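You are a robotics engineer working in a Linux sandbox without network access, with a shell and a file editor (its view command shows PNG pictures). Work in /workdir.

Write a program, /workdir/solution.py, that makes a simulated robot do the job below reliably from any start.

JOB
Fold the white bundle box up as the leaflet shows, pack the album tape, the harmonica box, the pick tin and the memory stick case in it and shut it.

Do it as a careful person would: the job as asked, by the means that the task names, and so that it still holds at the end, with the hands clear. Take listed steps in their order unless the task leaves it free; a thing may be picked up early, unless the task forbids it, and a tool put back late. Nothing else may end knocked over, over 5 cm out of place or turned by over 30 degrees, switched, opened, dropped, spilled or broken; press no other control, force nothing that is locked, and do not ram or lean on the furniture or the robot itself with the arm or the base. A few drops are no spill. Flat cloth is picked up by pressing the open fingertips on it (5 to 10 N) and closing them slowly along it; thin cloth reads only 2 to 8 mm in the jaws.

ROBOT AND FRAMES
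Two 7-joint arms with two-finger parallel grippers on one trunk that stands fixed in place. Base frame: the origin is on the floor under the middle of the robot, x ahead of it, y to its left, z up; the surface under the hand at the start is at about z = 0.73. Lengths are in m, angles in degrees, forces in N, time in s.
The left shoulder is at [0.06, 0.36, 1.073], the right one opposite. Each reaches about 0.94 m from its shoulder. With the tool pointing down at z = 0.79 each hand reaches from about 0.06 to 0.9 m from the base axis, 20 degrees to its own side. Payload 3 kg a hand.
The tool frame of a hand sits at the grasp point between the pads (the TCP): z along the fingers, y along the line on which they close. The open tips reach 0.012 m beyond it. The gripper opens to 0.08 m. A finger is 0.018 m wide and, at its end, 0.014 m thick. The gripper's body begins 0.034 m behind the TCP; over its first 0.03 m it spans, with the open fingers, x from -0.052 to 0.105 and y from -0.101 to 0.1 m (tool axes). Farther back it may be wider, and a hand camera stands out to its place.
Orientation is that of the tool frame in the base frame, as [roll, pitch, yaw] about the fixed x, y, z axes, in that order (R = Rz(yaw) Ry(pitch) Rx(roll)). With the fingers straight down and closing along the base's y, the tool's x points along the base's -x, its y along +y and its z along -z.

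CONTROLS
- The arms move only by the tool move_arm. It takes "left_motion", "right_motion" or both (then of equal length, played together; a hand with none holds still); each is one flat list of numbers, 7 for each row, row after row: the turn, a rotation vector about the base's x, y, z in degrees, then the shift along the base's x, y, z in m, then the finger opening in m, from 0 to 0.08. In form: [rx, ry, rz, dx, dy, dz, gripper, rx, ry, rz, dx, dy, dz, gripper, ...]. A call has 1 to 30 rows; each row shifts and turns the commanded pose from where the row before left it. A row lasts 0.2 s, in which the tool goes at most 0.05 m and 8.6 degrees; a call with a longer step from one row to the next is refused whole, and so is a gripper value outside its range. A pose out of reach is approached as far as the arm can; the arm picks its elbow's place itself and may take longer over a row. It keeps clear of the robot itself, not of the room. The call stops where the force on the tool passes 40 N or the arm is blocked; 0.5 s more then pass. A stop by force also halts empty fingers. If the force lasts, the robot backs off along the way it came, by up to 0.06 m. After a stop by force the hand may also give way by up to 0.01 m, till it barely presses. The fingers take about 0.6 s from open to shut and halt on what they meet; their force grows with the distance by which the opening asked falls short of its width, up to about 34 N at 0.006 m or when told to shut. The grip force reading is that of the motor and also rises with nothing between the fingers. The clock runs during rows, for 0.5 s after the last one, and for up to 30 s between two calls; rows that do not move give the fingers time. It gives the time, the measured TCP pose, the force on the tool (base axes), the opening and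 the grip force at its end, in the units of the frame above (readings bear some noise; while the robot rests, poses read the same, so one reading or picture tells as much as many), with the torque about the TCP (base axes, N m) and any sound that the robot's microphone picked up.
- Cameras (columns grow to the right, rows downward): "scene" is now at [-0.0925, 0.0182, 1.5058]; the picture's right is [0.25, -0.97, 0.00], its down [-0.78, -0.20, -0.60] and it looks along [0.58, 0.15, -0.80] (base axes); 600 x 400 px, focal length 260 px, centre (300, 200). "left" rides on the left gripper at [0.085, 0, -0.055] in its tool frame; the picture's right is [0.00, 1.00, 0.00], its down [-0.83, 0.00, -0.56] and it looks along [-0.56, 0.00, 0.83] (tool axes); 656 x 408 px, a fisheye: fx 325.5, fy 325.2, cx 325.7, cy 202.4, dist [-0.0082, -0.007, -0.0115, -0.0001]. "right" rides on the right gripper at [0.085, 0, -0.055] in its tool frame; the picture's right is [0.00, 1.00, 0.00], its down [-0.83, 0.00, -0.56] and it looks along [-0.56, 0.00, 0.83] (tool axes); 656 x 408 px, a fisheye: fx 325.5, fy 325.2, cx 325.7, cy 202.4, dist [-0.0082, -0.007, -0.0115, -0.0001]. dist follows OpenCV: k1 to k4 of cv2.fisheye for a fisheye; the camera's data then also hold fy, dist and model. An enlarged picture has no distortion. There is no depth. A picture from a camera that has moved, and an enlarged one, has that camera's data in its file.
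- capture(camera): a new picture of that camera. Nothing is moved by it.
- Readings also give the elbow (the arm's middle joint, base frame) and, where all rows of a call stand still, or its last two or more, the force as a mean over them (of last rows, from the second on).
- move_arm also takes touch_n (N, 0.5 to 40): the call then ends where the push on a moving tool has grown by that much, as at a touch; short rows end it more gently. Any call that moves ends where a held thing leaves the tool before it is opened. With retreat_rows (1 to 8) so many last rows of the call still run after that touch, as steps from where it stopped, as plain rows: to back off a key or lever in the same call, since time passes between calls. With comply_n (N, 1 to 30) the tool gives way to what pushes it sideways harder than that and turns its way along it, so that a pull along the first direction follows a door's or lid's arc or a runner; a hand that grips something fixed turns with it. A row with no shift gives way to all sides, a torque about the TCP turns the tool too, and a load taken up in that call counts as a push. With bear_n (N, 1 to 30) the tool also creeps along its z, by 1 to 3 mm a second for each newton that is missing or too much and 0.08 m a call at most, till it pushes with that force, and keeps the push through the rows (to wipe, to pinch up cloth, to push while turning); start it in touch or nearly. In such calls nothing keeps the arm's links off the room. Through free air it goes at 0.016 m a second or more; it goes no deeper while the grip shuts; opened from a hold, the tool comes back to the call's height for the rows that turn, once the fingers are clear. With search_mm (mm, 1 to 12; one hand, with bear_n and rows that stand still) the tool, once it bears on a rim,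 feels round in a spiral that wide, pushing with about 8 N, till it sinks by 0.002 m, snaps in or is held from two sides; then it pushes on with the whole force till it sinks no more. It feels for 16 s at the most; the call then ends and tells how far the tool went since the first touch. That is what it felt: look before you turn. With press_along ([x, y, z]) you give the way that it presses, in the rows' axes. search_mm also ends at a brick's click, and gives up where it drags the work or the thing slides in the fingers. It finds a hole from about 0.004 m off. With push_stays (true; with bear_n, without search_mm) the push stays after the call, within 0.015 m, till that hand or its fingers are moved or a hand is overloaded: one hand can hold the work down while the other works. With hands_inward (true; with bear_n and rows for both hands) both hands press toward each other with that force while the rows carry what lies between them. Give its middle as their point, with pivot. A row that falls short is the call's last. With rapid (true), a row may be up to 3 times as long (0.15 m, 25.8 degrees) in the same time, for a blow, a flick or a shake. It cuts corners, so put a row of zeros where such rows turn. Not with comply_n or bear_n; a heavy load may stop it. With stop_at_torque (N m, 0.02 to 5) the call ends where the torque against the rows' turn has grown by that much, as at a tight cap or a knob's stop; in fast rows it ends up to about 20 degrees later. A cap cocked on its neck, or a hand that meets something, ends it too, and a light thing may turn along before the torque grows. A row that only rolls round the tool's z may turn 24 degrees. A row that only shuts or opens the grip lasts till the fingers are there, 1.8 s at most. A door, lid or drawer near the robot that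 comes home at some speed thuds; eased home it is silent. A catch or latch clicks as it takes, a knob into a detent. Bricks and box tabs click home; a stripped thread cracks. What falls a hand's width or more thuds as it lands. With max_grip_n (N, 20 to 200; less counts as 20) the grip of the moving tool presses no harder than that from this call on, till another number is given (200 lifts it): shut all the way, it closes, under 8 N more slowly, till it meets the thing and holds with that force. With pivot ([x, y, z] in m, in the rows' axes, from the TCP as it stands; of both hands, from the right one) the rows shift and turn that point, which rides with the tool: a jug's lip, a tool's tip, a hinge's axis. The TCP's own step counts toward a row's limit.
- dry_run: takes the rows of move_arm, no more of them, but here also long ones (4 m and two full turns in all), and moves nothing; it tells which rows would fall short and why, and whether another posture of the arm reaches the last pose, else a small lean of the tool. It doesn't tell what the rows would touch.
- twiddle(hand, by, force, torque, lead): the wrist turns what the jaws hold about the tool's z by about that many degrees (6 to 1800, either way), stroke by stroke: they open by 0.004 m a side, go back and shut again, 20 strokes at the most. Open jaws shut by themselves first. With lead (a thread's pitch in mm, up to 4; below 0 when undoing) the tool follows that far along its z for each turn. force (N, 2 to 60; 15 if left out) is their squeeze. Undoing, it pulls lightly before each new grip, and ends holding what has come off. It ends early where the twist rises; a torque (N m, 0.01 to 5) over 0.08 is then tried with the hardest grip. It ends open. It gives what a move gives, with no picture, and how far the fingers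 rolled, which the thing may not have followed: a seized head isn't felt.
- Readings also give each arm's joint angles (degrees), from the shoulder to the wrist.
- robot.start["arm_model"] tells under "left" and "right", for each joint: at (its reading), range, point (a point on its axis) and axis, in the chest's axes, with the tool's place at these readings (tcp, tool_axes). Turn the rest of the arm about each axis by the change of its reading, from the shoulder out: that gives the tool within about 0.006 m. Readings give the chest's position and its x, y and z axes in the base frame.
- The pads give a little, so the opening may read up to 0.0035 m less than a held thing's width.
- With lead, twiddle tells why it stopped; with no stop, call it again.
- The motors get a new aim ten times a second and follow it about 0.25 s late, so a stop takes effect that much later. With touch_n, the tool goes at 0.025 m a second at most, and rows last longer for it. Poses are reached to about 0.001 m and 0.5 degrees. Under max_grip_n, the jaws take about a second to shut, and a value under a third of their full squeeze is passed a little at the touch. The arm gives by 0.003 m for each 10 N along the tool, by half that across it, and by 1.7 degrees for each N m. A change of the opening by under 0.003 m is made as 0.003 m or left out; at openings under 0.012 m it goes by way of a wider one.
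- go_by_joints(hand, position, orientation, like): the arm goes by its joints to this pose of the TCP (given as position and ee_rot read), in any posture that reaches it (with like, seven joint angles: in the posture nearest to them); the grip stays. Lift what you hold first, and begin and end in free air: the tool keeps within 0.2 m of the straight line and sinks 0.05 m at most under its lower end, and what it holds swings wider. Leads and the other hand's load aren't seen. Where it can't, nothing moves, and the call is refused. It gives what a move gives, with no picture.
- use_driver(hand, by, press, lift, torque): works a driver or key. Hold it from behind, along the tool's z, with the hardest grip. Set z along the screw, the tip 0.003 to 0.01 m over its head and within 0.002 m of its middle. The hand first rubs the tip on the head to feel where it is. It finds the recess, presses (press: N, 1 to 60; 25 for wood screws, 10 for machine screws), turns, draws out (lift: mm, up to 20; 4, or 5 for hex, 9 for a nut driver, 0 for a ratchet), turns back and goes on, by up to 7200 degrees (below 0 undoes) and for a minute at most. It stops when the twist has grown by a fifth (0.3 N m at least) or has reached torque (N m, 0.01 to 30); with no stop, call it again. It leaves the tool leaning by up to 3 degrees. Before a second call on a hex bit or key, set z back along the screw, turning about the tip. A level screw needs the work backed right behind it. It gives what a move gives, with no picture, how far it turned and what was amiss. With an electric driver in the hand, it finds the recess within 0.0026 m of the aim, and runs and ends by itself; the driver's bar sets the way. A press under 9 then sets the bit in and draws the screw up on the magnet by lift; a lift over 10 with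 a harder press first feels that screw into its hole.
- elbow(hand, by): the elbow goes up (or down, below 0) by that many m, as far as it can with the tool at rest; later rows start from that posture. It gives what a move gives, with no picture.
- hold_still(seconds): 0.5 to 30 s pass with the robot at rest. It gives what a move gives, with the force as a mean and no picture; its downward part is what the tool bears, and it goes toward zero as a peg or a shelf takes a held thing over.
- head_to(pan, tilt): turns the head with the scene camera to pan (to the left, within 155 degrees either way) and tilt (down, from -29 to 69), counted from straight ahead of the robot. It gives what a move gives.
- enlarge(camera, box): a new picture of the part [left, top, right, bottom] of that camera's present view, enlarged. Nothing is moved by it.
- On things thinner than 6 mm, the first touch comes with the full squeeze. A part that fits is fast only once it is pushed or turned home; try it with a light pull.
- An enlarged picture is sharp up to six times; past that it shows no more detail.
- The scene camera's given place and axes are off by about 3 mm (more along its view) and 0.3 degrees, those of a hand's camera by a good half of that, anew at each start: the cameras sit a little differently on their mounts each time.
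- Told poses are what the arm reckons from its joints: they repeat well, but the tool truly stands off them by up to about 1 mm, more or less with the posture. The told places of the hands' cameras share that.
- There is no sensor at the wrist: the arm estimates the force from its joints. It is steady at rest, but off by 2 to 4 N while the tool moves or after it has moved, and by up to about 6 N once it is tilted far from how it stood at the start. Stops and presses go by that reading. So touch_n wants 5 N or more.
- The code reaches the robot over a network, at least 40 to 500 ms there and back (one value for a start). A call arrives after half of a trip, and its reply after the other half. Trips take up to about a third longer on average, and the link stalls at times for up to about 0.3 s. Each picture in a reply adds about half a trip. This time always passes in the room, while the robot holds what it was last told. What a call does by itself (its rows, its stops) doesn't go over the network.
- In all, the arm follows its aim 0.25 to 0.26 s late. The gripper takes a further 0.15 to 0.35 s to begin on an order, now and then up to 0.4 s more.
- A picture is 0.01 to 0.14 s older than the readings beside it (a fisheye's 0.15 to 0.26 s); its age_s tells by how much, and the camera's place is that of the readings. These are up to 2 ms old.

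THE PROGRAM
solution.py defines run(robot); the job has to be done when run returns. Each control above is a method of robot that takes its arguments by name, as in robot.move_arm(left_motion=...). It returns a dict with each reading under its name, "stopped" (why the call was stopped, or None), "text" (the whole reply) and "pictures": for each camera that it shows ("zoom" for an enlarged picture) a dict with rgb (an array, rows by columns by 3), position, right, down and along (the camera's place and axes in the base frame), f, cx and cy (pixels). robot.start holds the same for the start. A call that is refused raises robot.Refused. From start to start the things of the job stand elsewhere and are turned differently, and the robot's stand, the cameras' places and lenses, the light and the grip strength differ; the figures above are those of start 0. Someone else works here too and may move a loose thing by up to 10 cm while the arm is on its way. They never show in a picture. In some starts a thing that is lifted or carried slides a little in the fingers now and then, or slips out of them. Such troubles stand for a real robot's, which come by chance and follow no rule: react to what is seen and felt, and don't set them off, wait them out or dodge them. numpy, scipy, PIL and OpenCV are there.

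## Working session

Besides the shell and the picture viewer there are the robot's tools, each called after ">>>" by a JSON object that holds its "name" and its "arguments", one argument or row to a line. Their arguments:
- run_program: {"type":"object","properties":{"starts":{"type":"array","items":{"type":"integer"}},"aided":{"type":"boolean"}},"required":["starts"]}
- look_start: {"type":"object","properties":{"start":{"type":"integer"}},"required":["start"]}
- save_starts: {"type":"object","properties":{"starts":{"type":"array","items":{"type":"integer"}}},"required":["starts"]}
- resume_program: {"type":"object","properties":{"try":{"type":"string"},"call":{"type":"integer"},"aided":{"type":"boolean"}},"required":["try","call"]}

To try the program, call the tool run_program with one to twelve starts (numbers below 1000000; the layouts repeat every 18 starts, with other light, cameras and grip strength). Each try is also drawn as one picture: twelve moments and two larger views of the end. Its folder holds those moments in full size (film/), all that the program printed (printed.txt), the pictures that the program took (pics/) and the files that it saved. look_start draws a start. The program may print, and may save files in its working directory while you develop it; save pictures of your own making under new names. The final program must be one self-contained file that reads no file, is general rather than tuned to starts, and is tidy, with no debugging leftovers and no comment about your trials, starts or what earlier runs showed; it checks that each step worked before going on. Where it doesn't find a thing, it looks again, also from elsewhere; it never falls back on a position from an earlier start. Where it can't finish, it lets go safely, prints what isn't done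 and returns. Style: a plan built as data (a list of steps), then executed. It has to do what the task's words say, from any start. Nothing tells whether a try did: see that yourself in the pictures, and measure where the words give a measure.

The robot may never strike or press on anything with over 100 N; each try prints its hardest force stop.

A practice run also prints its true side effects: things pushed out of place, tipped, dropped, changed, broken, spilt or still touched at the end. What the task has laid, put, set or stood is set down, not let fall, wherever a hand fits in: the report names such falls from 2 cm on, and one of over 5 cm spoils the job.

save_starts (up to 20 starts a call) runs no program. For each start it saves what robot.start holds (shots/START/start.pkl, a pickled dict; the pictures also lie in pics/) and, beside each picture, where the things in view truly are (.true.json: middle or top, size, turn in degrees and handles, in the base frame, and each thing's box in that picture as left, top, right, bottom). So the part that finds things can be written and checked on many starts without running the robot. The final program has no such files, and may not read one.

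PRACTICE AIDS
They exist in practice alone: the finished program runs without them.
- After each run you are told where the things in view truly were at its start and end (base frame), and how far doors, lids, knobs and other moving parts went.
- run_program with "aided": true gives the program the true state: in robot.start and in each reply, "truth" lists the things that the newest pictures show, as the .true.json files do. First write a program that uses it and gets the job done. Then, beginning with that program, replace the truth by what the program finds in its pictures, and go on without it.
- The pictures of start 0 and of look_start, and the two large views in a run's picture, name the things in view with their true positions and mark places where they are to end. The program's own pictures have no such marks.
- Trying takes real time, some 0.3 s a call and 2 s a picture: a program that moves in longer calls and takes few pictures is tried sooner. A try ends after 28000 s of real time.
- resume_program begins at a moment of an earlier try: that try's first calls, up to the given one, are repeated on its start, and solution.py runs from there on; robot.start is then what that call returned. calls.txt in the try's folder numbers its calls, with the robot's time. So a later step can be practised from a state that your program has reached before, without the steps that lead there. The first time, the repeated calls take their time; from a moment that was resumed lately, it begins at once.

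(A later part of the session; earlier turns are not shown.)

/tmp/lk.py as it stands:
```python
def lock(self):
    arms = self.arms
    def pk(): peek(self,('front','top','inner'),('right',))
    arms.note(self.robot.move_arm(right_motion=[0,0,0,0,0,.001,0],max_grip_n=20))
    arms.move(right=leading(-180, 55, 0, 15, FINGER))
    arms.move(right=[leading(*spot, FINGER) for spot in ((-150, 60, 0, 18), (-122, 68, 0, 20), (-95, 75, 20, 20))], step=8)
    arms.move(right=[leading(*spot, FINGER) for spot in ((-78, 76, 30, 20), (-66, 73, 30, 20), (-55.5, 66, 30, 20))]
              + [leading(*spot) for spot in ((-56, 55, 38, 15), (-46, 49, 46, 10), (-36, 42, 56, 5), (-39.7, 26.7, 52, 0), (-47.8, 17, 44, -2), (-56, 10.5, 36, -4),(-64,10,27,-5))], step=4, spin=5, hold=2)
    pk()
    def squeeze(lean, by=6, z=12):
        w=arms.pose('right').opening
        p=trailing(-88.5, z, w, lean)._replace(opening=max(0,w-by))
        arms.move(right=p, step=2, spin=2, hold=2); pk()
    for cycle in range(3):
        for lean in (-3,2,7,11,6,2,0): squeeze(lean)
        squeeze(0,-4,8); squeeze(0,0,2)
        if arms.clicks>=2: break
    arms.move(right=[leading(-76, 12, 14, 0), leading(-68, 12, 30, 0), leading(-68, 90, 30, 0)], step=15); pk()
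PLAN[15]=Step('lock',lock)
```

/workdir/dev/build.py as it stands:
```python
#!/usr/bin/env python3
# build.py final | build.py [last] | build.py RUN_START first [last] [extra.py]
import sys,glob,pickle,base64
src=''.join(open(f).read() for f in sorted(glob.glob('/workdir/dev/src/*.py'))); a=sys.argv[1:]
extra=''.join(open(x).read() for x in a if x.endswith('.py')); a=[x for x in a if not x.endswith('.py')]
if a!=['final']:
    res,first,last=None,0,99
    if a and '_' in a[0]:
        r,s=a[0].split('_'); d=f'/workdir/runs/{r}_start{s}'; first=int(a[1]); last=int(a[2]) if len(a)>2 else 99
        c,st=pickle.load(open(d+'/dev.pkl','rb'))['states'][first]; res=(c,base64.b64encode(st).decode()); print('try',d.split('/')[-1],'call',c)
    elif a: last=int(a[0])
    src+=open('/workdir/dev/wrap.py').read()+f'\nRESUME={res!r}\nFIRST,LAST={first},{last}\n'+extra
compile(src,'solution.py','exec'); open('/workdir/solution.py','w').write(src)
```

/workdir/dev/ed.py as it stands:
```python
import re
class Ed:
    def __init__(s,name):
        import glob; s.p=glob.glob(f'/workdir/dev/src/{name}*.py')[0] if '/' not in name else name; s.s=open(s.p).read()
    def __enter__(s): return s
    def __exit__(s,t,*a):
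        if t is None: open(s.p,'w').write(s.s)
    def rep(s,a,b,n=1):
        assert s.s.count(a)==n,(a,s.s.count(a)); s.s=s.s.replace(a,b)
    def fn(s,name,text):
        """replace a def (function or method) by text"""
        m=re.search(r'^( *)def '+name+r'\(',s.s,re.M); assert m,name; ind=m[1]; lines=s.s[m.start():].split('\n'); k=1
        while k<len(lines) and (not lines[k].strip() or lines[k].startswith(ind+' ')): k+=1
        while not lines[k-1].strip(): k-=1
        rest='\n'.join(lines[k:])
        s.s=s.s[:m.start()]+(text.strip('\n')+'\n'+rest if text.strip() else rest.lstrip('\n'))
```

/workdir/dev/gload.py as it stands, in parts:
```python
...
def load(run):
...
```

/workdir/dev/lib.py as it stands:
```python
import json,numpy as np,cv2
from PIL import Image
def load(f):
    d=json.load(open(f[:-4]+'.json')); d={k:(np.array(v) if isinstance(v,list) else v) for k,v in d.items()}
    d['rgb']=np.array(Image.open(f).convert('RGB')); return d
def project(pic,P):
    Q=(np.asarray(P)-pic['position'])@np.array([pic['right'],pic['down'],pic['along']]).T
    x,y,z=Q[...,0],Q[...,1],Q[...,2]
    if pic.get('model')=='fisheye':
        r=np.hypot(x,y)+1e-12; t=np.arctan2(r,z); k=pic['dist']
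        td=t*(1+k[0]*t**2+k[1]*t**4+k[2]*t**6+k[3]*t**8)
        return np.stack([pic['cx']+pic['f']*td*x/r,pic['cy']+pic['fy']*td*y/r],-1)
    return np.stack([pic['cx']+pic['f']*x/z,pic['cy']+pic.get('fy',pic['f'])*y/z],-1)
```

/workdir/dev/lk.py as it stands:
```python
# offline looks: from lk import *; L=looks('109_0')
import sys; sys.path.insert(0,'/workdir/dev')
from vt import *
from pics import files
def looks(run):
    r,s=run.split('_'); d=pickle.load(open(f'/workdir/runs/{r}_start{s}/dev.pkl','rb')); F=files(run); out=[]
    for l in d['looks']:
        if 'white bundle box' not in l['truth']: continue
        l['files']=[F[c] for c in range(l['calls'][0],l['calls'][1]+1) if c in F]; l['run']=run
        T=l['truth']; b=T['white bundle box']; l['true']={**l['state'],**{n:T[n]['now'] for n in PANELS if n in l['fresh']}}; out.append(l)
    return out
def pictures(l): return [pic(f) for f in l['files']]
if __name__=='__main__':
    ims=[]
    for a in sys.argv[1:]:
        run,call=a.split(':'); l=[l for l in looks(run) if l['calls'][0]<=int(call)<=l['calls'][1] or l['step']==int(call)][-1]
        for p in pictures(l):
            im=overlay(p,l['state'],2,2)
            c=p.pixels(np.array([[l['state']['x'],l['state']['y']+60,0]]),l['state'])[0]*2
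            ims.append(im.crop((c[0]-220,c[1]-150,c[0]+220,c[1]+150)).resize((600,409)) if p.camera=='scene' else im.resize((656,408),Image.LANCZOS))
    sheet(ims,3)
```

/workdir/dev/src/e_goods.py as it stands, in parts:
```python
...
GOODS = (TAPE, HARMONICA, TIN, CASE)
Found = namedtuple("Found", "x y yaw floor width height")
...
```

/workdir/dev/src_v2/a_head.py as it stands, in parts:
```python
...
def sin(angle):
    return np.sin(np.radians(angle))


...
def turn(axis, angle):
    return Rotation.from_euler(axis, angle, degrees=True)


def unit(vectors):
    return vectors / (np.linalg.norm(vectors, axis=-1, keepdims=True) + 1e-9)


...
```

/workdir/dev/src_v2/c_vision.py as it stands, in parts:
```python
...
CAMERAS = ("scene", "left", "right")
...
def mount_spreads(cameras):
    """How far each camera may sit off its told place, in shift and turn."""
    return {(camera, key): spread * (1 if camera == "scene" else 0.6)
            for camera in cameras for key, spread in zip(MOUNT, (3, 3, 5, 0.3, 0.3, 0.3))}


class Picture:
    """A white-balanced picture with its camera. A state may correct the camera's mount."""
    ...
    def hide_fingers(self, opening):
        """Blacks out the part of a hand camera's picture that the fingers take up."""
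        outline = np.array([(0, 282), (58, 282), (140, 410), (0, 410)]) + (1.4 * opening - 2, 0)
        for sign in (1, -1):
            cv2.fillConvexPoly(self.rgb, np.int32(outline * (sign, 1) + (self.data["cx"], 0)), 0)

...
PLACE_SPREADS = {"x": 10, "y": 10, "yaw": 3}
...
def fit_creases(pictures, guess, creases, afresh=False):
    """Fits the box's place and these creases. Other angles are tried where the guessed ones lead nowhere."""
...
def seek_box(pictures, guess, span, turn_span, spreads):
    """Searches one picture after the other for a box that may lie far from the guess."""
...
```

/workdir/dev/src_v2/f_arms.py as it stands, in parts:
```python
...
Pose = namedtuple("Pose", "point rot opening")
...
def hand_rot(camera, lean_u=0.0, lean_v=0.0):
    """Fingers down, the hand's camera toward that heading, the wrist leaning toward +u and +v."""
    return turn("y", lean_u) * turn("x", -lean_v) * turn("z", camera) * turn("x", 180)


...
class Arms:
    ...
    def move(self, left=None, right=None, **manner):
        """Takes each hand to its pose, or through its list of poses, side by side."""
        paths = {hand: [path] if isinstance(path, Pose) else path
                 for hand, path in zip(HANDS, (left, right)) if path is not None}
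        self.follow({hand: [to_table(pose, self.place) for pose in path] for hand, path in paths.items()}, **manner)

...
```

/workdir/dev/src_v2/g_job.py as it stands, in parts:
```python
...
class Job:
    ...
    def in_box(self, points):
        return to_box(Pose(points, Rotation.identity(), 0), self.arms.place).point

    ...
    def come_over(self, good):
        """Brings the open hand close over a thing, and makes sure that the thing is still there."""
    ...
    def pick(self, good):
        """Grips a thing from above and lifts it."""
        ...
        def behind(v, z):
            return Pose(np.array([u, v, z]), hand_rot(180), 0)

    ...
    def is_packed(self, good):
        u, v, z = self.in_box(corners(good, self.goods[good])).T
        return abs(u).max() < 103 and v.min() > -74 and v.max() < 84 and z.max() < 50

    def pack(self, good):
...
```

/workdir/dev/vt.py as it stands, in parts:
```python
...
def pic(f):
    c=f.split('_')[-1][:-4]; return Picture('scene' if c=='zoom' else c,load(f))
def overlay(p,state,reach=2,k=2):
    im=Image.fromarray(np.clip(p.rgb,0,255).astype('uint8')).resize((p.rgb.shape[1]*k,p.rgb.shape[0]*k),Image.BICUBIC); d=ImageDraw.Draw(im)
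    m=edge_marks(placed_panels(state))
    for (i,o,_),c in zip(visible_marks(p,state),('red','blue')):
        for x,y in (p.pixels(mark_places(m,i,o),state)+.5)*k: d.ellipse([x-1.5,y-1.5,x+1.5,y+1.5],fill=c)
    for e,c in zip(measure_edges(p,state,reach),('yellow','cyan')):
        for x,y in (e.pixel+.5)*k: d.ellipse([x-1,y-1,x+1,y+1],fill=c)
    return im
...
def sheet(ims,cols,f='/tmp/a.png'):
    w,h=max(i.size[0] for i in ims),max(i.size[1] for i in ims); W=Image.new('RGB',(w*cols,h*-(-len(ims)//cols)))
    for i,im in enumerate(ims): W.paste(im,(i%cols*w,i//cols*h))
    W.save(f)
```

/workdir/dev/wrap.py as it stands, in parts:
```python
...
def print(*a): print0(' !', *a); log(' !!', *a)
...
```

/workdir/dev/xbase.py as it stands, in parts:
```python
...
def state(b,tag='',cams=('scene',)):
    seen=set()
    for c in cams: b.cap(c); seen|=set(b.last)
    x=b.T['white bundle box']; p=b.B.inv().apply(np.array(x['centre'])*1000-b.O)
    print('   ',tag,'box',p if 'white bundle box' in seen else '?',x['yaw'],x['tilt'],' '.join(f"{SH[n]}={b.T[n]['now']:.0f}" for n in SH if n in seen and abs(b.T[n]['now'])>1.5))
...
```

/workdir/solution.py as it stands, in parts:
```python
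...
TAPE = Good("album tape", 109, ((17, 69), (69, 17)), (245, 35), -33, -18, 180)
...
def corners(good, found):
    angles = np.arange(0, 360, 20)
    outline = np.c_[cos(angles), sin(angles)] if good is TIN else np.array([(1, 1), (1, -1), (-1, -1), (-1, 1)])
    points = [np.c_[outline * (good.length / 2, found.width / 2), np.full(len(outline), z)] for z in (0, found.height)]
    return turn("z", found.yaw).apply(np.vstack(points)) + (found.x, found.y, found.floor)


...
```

```bash
cd /workdir/dev; export OMP_NUM_THREADS=1; cat > /tmp/ev4.py <<'E'
__name__='x'
exec(open('/workdir/dev/tapeset.py').read())
ns=dict(globals()); exec(open('/workdir/dev/src_v2/e_goods.py').read(),ns); G={g.name:g for g in GOODS}; G0={g.name:g for g in ns['GOODS']}
n=0; sc=[]
for D in sorted(glob.glob('/workdir/runs/11[056]_start*')):
    try: d=pickle.load(open(D+'/dev.pkl','rb'))
    except Exception: continue
    js={f:json.load(open(f)) for f in glob.glob(D+'/pics/*.json') if 'true' not in f}
    for r in d.get('fits',[]):
        if r['good']!='album tape' or not r['truth']: continue
        if r['guess'][3]!=3 and r['camera']!='scene' and r['span']<200: continue
        c=[f for f in js if r['camera'] in f and np.allclose(js[f]['position'],r['data']['position'],atol=2e-4)]
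        if not c: continue
        c=min(c,key=lambda f:abs(int(f.split('/')[-1][:3])-r['call']))
        p=Picture(r['camera'],{**r['data'],'rgb':np.asarray(Image.open(c[:-4]+'png').convert('RGB'))},r['white'])
        t=r['truth']; t=t.get('album tape',t); 
        if 'centre' not in t: continue
        line=f"{D[14:]:12} {r['call']} {r['camera'][0]} sp{r['span']} fl{r['guess'][3]:.0f} h{1000*t['centre'][2]-730:.0f}"
        for fn,GG in ((ns['fit_good'],G0),(fit_good,G)):
            s,f=fn(p,r['state'],GG[r['good']],Found(*r['guess']),r['span'],(),r['faces'],r['stay']/2*(1+(GG is G0)))
            e=turn('z',-t['yaw']).apply([f.x-1000*t['centre'][0],f.y-1000*t['centre'][1],0]); line+=f' | {s:.2f} {e[0]:4.0f},{e[1]:3.0f} {f.height}'
        print(line)
E
python3 /tmp/ev4.py
```

```text
110_start19  0 s sp270 fl9 h43 | 1.32    1, -3 69 | 1.31    1, -3 69
110_start19  9 s sp270 fl9 h43 | 1.31    1, -3 69 | 1.30    1, -3 69
110_start19  18 s sp270 fl9 h43 | 1.31    1, -3 69 | 1.30    1, -3 69
110_start19  280 r sp60 fl3 h11 | 1.28    1, -0 17 | 1.28    1, -0 17
110_start20  0 s sp270 fl9 h43 | 1.10    0, -2 69 | 1.10   -1, -3 69
110_start20  299 r sp330 fl9 h43 | 1.52   -1, -0 69 | 1.52   -1, -0 69
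110_start20  303 r sp330 fl9 h43 | 1.17   -1, -1 69 | 1.17   -1, -1 69
110_start20  307 r sp330 fl9 h43 | 0.81   -1, 16 17 | 1.15    0, -3 69
110_start20  309 s sp330 fl9 h43 | 1.17  -44,-155 69 | 1.16  -40,-148 69
110_start20  352 r sp60 fl3 h11 | 1.34   -0, -0 17 | 1.34   -0, -1 17
110_start22  0 s sp270 fl9 h43 | 1.35    1, -2 69 | 1.35   -0, -2 69
110_start22  9 s sp270 fl9 h43 | 1.22   -0, -2 69 | 1.22   -0, -2 69
110_start23  0 s sp270 fl9 h43 | 1.01    0,  0 69 | 1.01    2,  2 69
110_start23  280 r sp60 fl3 h11 | 1.15    1,  1 17 | 1.15    1,  1 17
110_start25  0 s sp270 fl9 h43 | 1.11   -1, -1 69 | 1.11   -2, -1 69
110_start25  250 r sp60 fl3 h11 | 1.15   -0, -0 17 | 1.14   -0, -0 17
110_start30  0 s sp270 fl9 h43 | 1.15    1, -1 69 | 1.16   -1, -1 69
110_start30  293 r sp60 fl3 h11 | 0.98    0,  0 17 | 0.98    0,  0 17
115_start21  3 s sp270 fl9 h43 | 1.39   -0, -1 69 | 1.39   -0, -1 69
115_start21  257 r sp60 fl3 h11 | 1.12   -0, -1 17 | 1.12   -0, -1 17
115_start24  3 s sp270 fl9 h43 | 1.24   -1, -3 69 | 1.24   -1, -3 69
115_start24  257 r sp60 fl3 h11 | 1.11    0, -0 17 | 1.10    0, -0 17
115_start27  3 s sp270 fl9 h43 | 1.17    1, -3 69 | 1.18    1, -3 69
115_start27  253 r sp330 fl9 h43 | 1.53    0, -1 69 | 1.53    1,  0 69
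115_start27  270 r sp60 fl3 h11 | 1.09    1,  1 17 | 1.09    1,  1 17
115_start29  3 s sp270 fl9 h43 | 1.37    1, -6 69 | 1.37    1, -6 69
115_start29  261 r sp330 fl9 h43 | 1.48   -1, -1 69 | 1.50   -1, -1 69
115_start29  278 r sp60 fl3 h11 | 1.10    2, -1 17 | 1.10    2, -1 17
115_start31  3 s sp270 fl9 h43 | 1.22   -2, -3 69 | 1.22   -2, -3 69
115_start31  245 r sp330 fl9 h43 | 1.54   -1, -0 69 | 1.54   -1, -0 69
115_start31  262 r sp60 fl3 h11 | 1.29   -0, -1 17 | 1.29   -0, -1 17
115_start32  3 s sp270 fl9 h43 | 1.08   -0, -5 69 | 1.07   -0, -6 69
115_start32  254 r sp330 fl9 h43 | 1.53    1, -3 69 | 1.52    1, -3 69
115_start32  271 r sp60 fl3 h11 | 1.08    3,  0 17 | 1.08    3,  0 17
115_start37  3 s sp270 fl9 h43 | 1.13    3,  0 69 | 1.13    2, -1 69
115_start37  266 r sp60 fl3 h11 | 1.21    1,  0 17 | 1.21    1,  0 17
115_start40  3 s sp270 fl9 h43 | 1.33   -2, -3 69 | 1.33   -2, -3 69
115_start40  258 r sp60 fl3 h11 | 1.19    0,  0 17 | 1.20    1,  0 17
115_start43  3 s sp270 fl9 h43 | 1.30   -2, -3 69 | 1.31   -2, -3 69
115_start43  303 r sp330 fl9 h43 | 1.29   -2, -0 69 | 1.26   -0,  0 69
115_start43  320 r sp60 fl3 h11 | 1.19    0, -1 17 | 1.19    0, -1 17
116_start26  3 s sp270 fl9 h43 | 1.23    2, -0 69 | 1.22    2, -0 69
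116_start26  251 r sp60 fl3 h11 | 1.04   -0, -0 17 | 1.04   -0, -0 17
116_start28  3 s sp270 fl9 h43 | 1.23   -3, -2 69 | 1.23   -3, -2 69
116_start28  261 r sp60 fl3 h11 | 1.01   -1, -1 17 | 1.01   -1, -1 17
116_start33  3 s sp270 fl9 h43 | 1.22    2, -2 69 | 1.22    2, -2 69
116_start33  257 r sp60 fl3 h11 | 1.04    2,  0 17 | 1.05    2,  0 17
116_start34  3 s sp270 fl9 h43 | 1.15   -0, -3 69 | 1.14   -0, -4 69
116_start34  276 r sp60 fl3 h11 | 1.10    1,  0 17 | 1.10    1,  0 17
116_start35  3 s sp270 fl9 h43 | 1.18   -2, -3 69 | 1.18   -2, -3 69
116_start35  268 r sp60 fl3 h11 | 1.04    0, -2 17 | 1.04    0, -2 17
116_start36  3 s sp270 fl9 h43 | 1.25   -2, -4 69 | 1.25   -2, -4 69
116_start36  246 r sp330 fl9 h43 | 1.55   -1, -0 69 | 1.55   -1, -0 69
116_start36  263 r sp60 fl3 h11 | 1.01    1, -1 17 | 1.01    1, -1 17
116_start38  3 s sp270 fl9 h43 | 1.27   -3, -1 69 | 1.27   -3, -1 69
116_start38  244 r sp330 fl9 h43 | 1.57   -1, -0 69 | 1.57   -1, -0 69
116_start38  261 r sp60 fl3 h11 | 1.04   -0, -0 17 | 1.04   -0, -0 17
116_start41  3 s sp270 fl9 h43 | 1.42    1,  2 69 | 1.43    2,  2 69
116_start41  250 r sp60 fl3 h11 | 1.17   -2, -0 17 | 1.16   -1, -0 17
116_start48  3 s sp270 fl9 h43 | 1.25    3, -7 69 | 1.25    3, -7 69
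116_start48  302 r sp330 fl9 h43 | 1.49   -0, -3 69 | 1.49   -0, -3 69
116_start48  319 r sp60 fl3 h11 | 1.01    1, -1 17 | 1.00    1, -1 17
```

```bash
cd /workdir/dev; export OMP_NUM_THREADS=1; python3 - <<'E'
from ed import Ed
with Ed('a_') as e:
    e.rep("from collections import namedtuple","from collections import Counter, namedtuple")
with Ed('g_') as e:
    e.rep("self.grip, self.hemmed_in = None, set()","self.grip, self.hemmed_in, self.corrections = None, set(), Counter()")
    e.rep("(slid if 3 < abs(slid) < 27 else 0)","(slid if 3 < abs(slid) < 0.39 * good.length else 0)")
    e.rep("stay=0.3)","stay=0.2)")
    e.rep('''        def behind(v, z):
            return Pose(np.array([u, v, z]), hand_rot(180), 0)

''','')
    e.rep('''        arms.move(right=[behind(-10, 90)._replace(opening=70), behind(65, 90), behind(65, 27)])
        arms.move(right=behind(good.v + 45, 25), step=6)
        arms.move(right=[behind(good.v + 50, 30), behind(good.v + 50, 110), behind(good.v, 130)._replace(opening=60)])
''','''        arms.move(right=upright((u, -10), 90, 70))
        self.push_home(good, good.u, 7)

    def push_home(self, good, u, v):
        """Pushes the flat tape to its place with the fingertips, for there is no room to grip it in the box."""
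        pushes = [((u + 69, v), (good.u + 63, v), 30)] if u > good.u + 5 else []
        pushes += [((min(u, good.u), min(v + 58, 65)), (min(u, good.u), good.v + 45), 0)] if v > good.v + 5 else []
        for start, end, opening in pushes:
            clear = end + 5 * unit(np.subtract(start, end))
            self.arms.move(right=upright(start, 90, opening))
            self.arms.move(right=upright(start, 27, opening), step=5, touch_n=9)
            self.arms.move(right=upright(end, 25, opening), step=6)
            self.arms.move(right=[upright(clear, z, opening) for z in (30, 110)])
        self.arms.move(right=upright((good.u, good.v), 130, 60))
''')
    e.rep('''            miss = self.in_box(corners(good, self.goods[good]).mean(0))[:2] - (good.u, good.v)
            if self.is_packed(good) and np.hypot(*miss) < 10:
                break
            self.come_over(good)
            self.pick(good)
            (self.lay_down if self.goods[good].height > 40 else self.set_down)(good)
''','''            found, packed = self.goods[good], self.is_packed(good)
            u, v, _ = self.in_box(corners(good, found).mean(0))
            if packed and (np.hypot(u - good.u, v - good.v) < 10 or self.corrections[good] == 2):
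                break
            self.corrections[good] += packed
            if packed and good is TAPE and abs(sin(found.yaw - self.arms.place.yaw)) < 0.4:
                self.push_home(good, u, v)
            else:
                self.come_over(good)
                self.pick(good)
                (self.lay_down if self.goods[good].height > 40 else self.set_down)(good)
''')
    e.rep('''    def pack(self, good):
''','''    def pack(self, good):
        """Brings a thing into the box. Two tries are made to better a place that leaves the others little room."""
''')
    e.rep('''def pad(side, u, v, z''','''def upright(spot, z, opening):
    """A hand that points straight down, with its TCP over that spot."""
    return Pose(np.r_[spot, z], hand_rot(180), opening)


def pad(side, u, v, z''')
    e.rep('''Pose(np.array([520, y + 5 * pan, 310]), hand_rot(180), 80)''','''upright((520, y + 5 * pan), 310, 80)''')
    e.rep('''Pose(np.array([u, v, 250]), hand_rot(180), 60)''','''upright((u, v), 250, 60)''')
    e.rep('''Pose(np.array([70, 250, 250]), hand_rot(180), 60)''','''upright((70, 250), 250, 60)''')
    e.rep('''Pose(np.array([-30, -130, 210]), hand_rot(180), 60)''','''upright((-30, -130), 210, 60)''')
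    e.rep("upright = self.box[opposite] > 60","standing = self.box[opposite] > 60")
    e.rep("(*pair.stop, 19, 28) if upright else","(*pair.stop, 19, 28) if standing else")
E
grep -n "upright" src/g_job.py | cut -c1-140; cat wrap.py
```

```text
32:def upright(spot, z, opening):
177:                self.arms.move(*(upright((520, y + 5 * pan), 310, 80) for y in (420, -200)))
357:        """Lays the left gripper's body on the back ears, which holds both sides upright and the box down."""
370:        require(self.shows({"far side": 83, "near side": 83}), "the sides are not upright")
385:        """Pushes the front wall upright and its inner half down, till the tabs meet the floor."""
502:                self.arms.move(right=upright((u, v), 250, 60))
602:        arms.move(right=upright((u, -10), 90, 70))
611:            self.arms.move(right=upright(start, 90, opening))
612:            self.arms.move(right=upright(start, 27, opening), step=5, touch_n=9)
613:            self.arms.move(right=upright(end, 25, opening), step=6)
614:            self.arms.move(right=[upright(clear, z, opening) for z in (30, 110)])
615:        self.arms.move(right=upright((good.u, good.v), 130, 60))
643:        """Swings the back wall upright and the lid half over the box, which the right hand holds meanwhile."""
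716:        self.arms.swing("left", upright((70, 250), 250, 60), 0)
717:        self.arms.swing("right", upright((-30, -130), 210, 60), 0)


# ======== development wrapper
import pickle, base64, traceback, io
np.set_printoptions(precision=1, suppress=True, linewidth=220)
TRUE = {'left side':'near side','right side':'far side','left front ear':'near front ear','right front ear':'far front ear','left back ear':'near back ear','right back ear':'far back ear','front wall':'front','wall top':'top','inner wall':'inner','back wall':'back','lid':'lid','left lid wing':'near wing','right lid wing':'far wing','lid flap':'flap'}
def short(n): return ''.join(w[0] for w in n.split()) if ' ' in n else n
LOGF = io.StringIO()
def log(*a): LOGF.write(' '.join(map(str, a)) + '\n')
class Spy:
    def __init__(s, robot, calls):
        s.robot, s.start, s.Refused, s.calls, s.T, s.fresh, s.t = robot, robot.start, robot.Refused, calls, {}, set(), robot.start.get('t', 0); s.joints = []; s.job = None; s.note(robot.start)
    def note(s, r):
        for t in r.get('truth') or []:
            n = t['name'].replace('white bundle box ', ''); n = TRUE.get(n, n)
            if n in s.T and 'centre' in t and 'now' not in t and np.hypot(*np.subtract(t['centre'], s.T[n]['centre'])[:2]) > .012: log('   MOVED', s.calls, n, 1000 * np.subtract(t['centre'], s.T[n]['centre']), t['yaw'] - s.T[n]['yaw'])
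            s.T[n] = t; s.fresh.add(n)
        s.t = r.get('t', s.t)
    def __getattr__(s, name):
        def call(**k):
            try: r = getattr(s.robot, name)(**k)
            except s.Refused as e: log('   REFUSED', name, e); raise
            s.calls += 1; s.note(r)
            if 'left_position' in r and name not in ('capture', 'enlarge'):
                s.joints.append((s.calls, {x: r[x] for x in r if x.startswith(('left_', 'right_'))}))
                if s.job:
                    a = s.job.arms; old = a.reading; a.reading = r
                    extra = ' | '.join(l[:260] for l in r['text'].split('\n') if not l.startswith(('t:', 'left_', 'right_', 'chest', 'head pan', 'left joints allow', 'right joints allow', 'stops so far')))
                    log(f'   {s.calls} {name[:4]} t{s.t}', *[f'{h[0]} p{a.pose(h).point} f{a.force(h)} g{a.pose(h).opening:.1f}/{r[h+"_finger_force"]:.0f}' for h in HANDS], extra); a.reading = old
            return r
        return call
LOOKS = []
def compare(job, tag, names=()):
    spy = job.robot; b = spy.T.get('white bundle box'); out = ''
    if b:
        e = turn('z', -job.box['yaw']).apply([job.box['x'] - 1000 * b['centre'][0], job.box['y'] - 1000 * b['centre'][1], 0])
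        out = f"err {e[0]:.1f} {e[1]:.1f} yaw {job.box['yaw']:.1f}/{b['yaw']:.0f}" + (f" tilt{b['tilt']}" if b['tilt'] else '') + ('' if 'white bundle box' in spy.fresh else '?')
    for n in TRUE.values():
        t = spy.T[n]['now'] if n in spy.T and n in spy.fresh else None
        if n in names: out += f" {short(n)}={job.box.get(n, 0):.0f}~{names[n]:.0f}/{'?' if t is None else round(t)}"
        elif t is not None and abs(t - job.box.get(n, 0)) > 4: out += f" ({short(n)} {job.box.get(n, 0):.0f}/{t:.0f})"
    log('  ', tag, spy.calls, out); return out
look0 = Job.look
def look(job, cameras, creases=(), *a, **k):
    spy = job.robot; spy.fresh = set(); guess = {**job.box, **job.arms.place._asdict(), **dict(creases)}; c0 = spy.calls
    t0 = time.process_time()
    try: fit = look0(job, cameras, creases, *a, **k); doubt = fit.doubt
    finally: LOOKS.append(dict(step=job.stepno, calls=(c0 + 1, spy.calls), cameras=list(cameras), creases=list(dict(creases)), guess=guess, state=dict(job.box), truth={n: spy.T[n] for n in spy.T}, fresh=set(spy.fresh)))
    job.lastlook = compare(job, f'LOOK n{fit.agreeing}-{fit.conflicting} d{max(doubt["x"], doubt["y"]):.1f} {time.process_time() - t0:.0f}s', {n: doubt[n] for n in dict(creases)})
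    if any(n in spy.fresh and abs(spy.T[n]['now'] - job.box[n]) > 9 and n not in ('top', 'inner') for n in dict(creases)): job.lastlook += ' OFF'
    if CHEAT and spy.T:
        b = spy.T['white bundle box']; st = dict(job.box); fixed = []
        if 'white bundle box' in spy.fresh and (np.hypot(st['x'] - 1000 * b['centre'][0], st['y'] - 1000 * b['centre'][1]) > 4 or abs(st['yaw'] - b['yaw']) > 1.5):
            st.update(x=1000 * b['centre'][0] + .7, y=1000 * b['centre'][1] - 1, yaw=b['yaw']); fixed.append('place')
        for n in TRUE.values():
            if n in spy.fresh and abs(spy.T[n]['now'] - st.get(n, 0)) > 5: st[n] = spy.T[n]['now']; fixed += [short(n)] * (n in dict(creases))
        job.adopt(st)
        if fixed: job.lastlook += ' FIXED ' + ','.join(fixed)
    return fit
CHEAT = False
FITS = []
fit_good0 = fit_good
def fit_good(picture, state, good, guess, span, others=(), faces=None, stay=0.):
    others = list(others); t0 = time.process_time(); sc, f = fit_good0(picture, state, good, guess, span, others, faces, stay); t = SPY.T.get(good.name); out = ''
    if t:
        yaw = t['yaw'] + 90 * (good is CASE); e = turn('z', -yaw).apply([f.x - 1000 * t['centre'][0], f.y - 1000 * t['centre'][1], f.floor + f.height / 2 - 1000 * t['centre'][2] + 730])
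        out = f'err {e} yaw {0 if good is TIN else (f.yaw - yaw + 90) % 180 - 90:.0f} tilt {t["tilt"]}'
    log(f'   FIT {SPY.calls} {good.name[:5]} {picture.camera} score {sc:.2f} w{f.width} fl{f.floor:.0f} jump {np.hypot(f.x - guess.x, f.y - guess.y):.0f} {out} {time.process_time() - t0:.1f}s')
    FITS.append(dict(call=SPY.calls, camera=picture.camera, data={k: v for k, v in picture.data.items() if k != 'rgb'}, white=picture.white, state=dict(state), good=good.name, guess=tuple(guess), span=span, others=[(g.name, tuple(x)) for g, x in others], faces=faces, stay=stay, truth=t))
    return sc, f
Job.look = look
near_end0 = near_end
def near_end(picture, state, good, middle, heading):
    r = near_end0(picture, state, good, middle, heading); t = SPY.T.get(good.name)
    if t: log(f'   HELD slid {r - good.length / 2:.0f} true', turn('z', -heading).apply(1000 * np.array(t['centre']) - (0, 0, 730) - middle), t['tilt'])
    return r
strayed0 = Arms.has_strayed
def has_strayed(arms, hand, aim):
    r = strayed0(arms, hand, aim); m = arms.measured(hand).point - aim.point; f = np.linalg.norm(arms.force(hand))
    if np.linalg.norm(m) > 3 + .7 * f: log('   STRAY', SPY.calls, hand, r, m, round(f))
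    return r
Arms.has_strayed = has_strayed
STEPS = [step for stage in PLAN for step in stage.steps]
class Stop(BaseException): pass
print0 = print
def print(*a): print0(' !', *a); log(' !!', *a)
take_step0, perform0, run0 = take_step, perform, run
STATES = {}
def snap(job, k):
    st = {n: v for n, v in job.__dict__.items() if n not in ('robot', 'arms')}; st['stations'] = {n: tuple(v) for n, v in job.stations.items()}; st['goods'] = {g.name: tuple(v) for g, v in job.goods.items()}; st['grip'] = None; st.pop('hemmed_in', 0)
    st['arms'] = dict(place=tuple(job.arms.place), **{n: {h: (p.point, p.rot.as_quat(), p.opening) for h, p in getattr(job.arms, n).items()} for n in ('told', 'aims')})
    STATES.setdefault(k, (SPY.calls, pickle.dumps(st)))
def take_step(job, step):
    global FIRST
    k = [s is step for s in STEPS].index(True)
    if k < FIRST: return
    FIRST = 0; snap(job, k)
    if k > LAST: raise Stop()
    job.stepno, job.lastlook = k, ''; log(f'== {k} {step.what} (call {SPY.calls})')
    try: take_step0(job, step)
    except Exception as e: log(" @", [f.name+":"+str(f.lineno) for f in traceback.extract_tb(e.__traceback__)][-6:-2], str(e)[:150]); print0(k, 'TROUBLE at call', SPY.calls); raise
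    if 'FIXED' in job.lastlook or 'OFF' in job.lastlook and k < 35 or VERBOSE: print0(k, round(SPY.t), job.lastlook)
def perform(job, stage):
    if [s is stage.steps[-1] for s in STEPS].index(True) < FIRST: return True
    return perform0(job, stage)
init0 = Job.__init__
def init(job, spy):
    init0(job, spy); spy.job = job
    if RESUME:
        st = pickle.loads(base64.b64decode(RESUME[1])); arms = st.pop('arms'); job.__dict__.update(st)
        job.arms.place = Place(*arms['place'])
        for k in ('told', 'aims'): setattr(job.arms, k, {h: Pose(p, Rotation.from_quat(q), g) for h, (p, q, g) in arms[k].items()})
    job.stations = {n: Place(*v) for n, v in job.stations.items()}; job.goods = {g: Found(*job.goods[g.name]) for g in GOODS if g.name in job.goods}
Job.__init__ = init
VERBOSE = False
def run(robot):
    global SPY
    SPY = spy = Spy(robot, RESUME[0] if RESUME else 0)
    try: run0(spy)
    except Stop: pass
    except Exception as e: print0('CRASH', repr(e)); log(traceback.format_exc())
    finally:
        if spy.T:
            spy.fresh = set()
            for c in CAMERAS: spy.capture(camera=c)
            print0('END', *[f'{short(n)}={spy.T[n]["now"]:.0f}' for n in TRUE.values() if n in spy.T])
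        open('log.txt', 'w').write(LOGF.getvalue()); pickle.dump(dict(states=STATES, looks=LOOKS, joints=spy.joints, fits=FITS), open('dev.pkl', 'wb'))
```

```bash
cd /workdir/dev; sed -i "s/st.pop('hemmed_in', 0)/st.pop('hemmed_in', 0); st.pop('corrections', 0)/" wrap.py; ls ../runs/125_start223/pics | grep png | sed -n 20,50p | tr '\n' ' '; echo;  ls ../runs/125_start219/pics | grep png | sed -n 15,32p | tr '\n' ' '; echo;  ls ../runs/125_start226/pics | grep png | sed -n 15,32p | tr '\n' ' '; cat lk2.py pics.py
```

```text
035_right.png 060_scene.png 061_left.png 062_right.png 082_scene.png 083_left.png 084_right.png 104_scene.png 105_left.png 106_right.png 125_scene.png 126_left.png 127_right.png 136_scene.png 137_left.png 138_right.png 162_scene.png 163_left.png 164_right.png 182_scene.png 183_left.png 184_right.png 193_scene.png 194_left.png 195_right.png 203_scene.png 204_left.png 205_right.png 212_scene.png 213_left.png 214_right.png 
019_right.png 026_left.png 028_right.png 053_scene.png 054_left.png 055_right.png 075_scene.png 076_left.png 077_right.png 098_scene.png 099_left.png 100_right.png 111_scene.png 112_left.png 113_right.png 122_scene.png 123_left.png 124_right.png 
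026_right.png 027_scene.png 028_left.png 029_right.png 037_left.png 038_right.png 063_scene.png 064_left.png 065_right.png 085_scene.png 086_left.png 087_right.png 107_scene.png 108_left.png 109_right.png 119_scene.png 120_left.png 121_right.png from lk import *
from lt import prep
ims=[]
for a in sys.argv[1:]:
    run,step,cam=a.split(':'); l=[l for l in looks(run) if l['step']==int(step)][0]
    for p in prep(l):
        if p.camera[0] in cam: ims.append(overlay(p,l['state'],2,2).resize((656,408),Image.LANCZOS))
sheet(ims,3)
# pics.py cols scale RUN_START:call[,call..] ...   (pictures by call number)
import sys,re,glob
from PIL import Image,ImageDraw
def files(run):
    r,s=run.split('_'); d=f'/workdir/runs/{r}_start{s}'
    caps=[int(l.split()[0].rstrip(':.')) for l in open(d+'/calls.txt') if re.match(r'\s*\d+',l) and re.search(r'capture|enlarge',l)]
    fs=[f for f in sorted(glob.glob(d+'/pics/*.png'),key=lambda f:int(f.split('/')[-1].split('_')[0])) if '/000_' not in f]
    return dict(zip(caps[::-1],fs[::-1]))
if __name__=='__main__':
    cols,sc=int(sys.argv[1]),float(sys.argv[2]); ims=[]
    for a in sys.argv[3:]:
        run,cs=a.split(':'); F=files(run)
        for c in cs.split(','):
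            im=Image.open(F[int(c)]).convert('RGB').resize((int(640*sc),int(400*sc)),Image.LANCZOS); ImageDraw.Draw(im).text((3,3),f'{run}:{c}',fill=(255,255,0)); ims.append(im)
    w,h=ims[0].size; W=Image.new('RGB',(w*cols,h*-(-len(ims)//cols)))
    for i,im in enumerate(ims): W.paste(im,(i%cols*w,i//cols*h))
    W.save('/tmp/a.png')
```

```bash
cd /workdir/dev; export OMP_NUM_THREADS=1; cat > /tmp/t223.py <<'E'
exec(open('/workdir/dev/vt.py').read())
ims=[]
for run,ns,place in (('223',(82,104,125,162),(421,252,2)),('219',(75,),(460,170,0)),('226',(85,),(520,240,0))):
    D=f'/workdir/runs/125_start{run}/pics/'
    for n in ns:
        ps=[pic(D+f'{n+i:03}_{c}.png') for i,c in enumerate(('scene','left','right'))]
        ps[1].hide_fingers(80); ps[2].hide_fingers(60)
        g=dict(zip(('x','y','yaw'),place)); g.update({'far side':9,'near side':9})
        f=seek_box(ps,g,128,40,{**PLACE_SPREADS,**mount_spreads(CAMERAS)})
        f=fit_creases(ps,f.state,{'near side':9}); print(run,n,f.agreeing,f.conflicting,round(f.state['near side']),round(f.doubt['near side'],1),[round(f.state[k]) for k in('x','y','yaw')])
        ims.append(overlay(ps[2],f.state,2,2).resize((656,408),Image.LANCZOS))
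sheet(ims,2)
E
python3 /tmp/t223.py
```

```text
223 82 108 1 8 3.6 [411, 254, 1]
223 104 109 3 9 3.7 [410, 254, 1]
223 125 109 0 8 3.9 [408, 253, 1]
223 162 102 0 8 13.9 [407, 253, 1]
219 75 136 4 5 3.3 [451, 175, 3]
226 85 133 1 6 3.5 [550, 247, 1]
```

View /tmp/a.png

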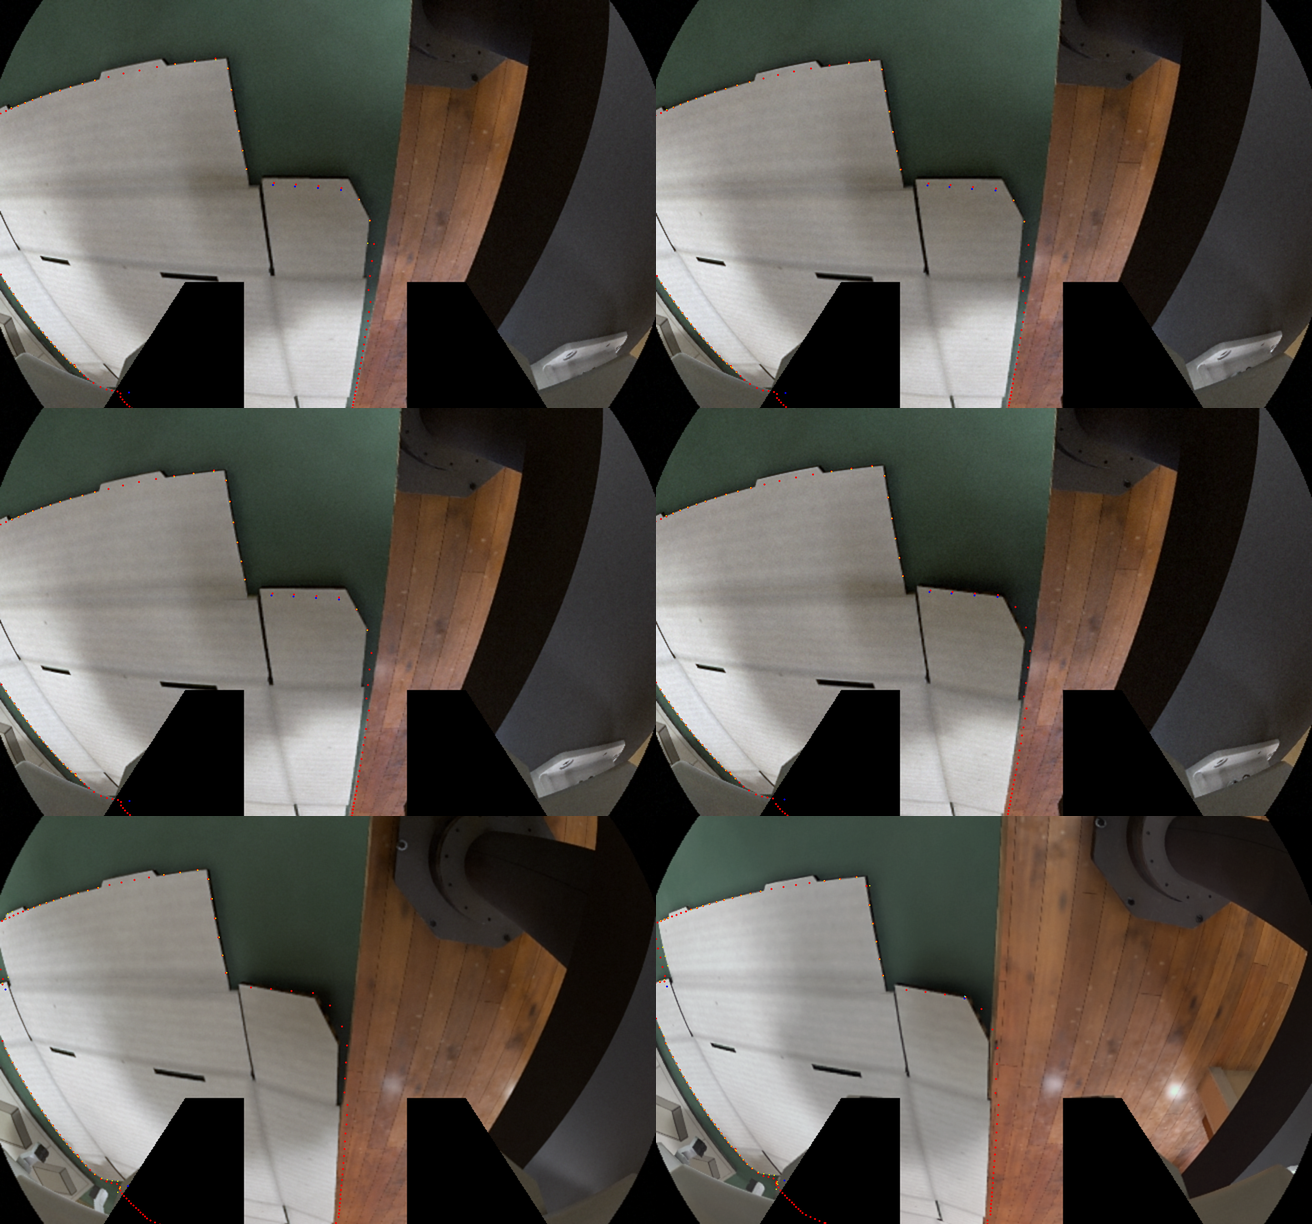

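```bash
cd /workdir/dev; python3 build.py 31
```

```text
(no output)
```

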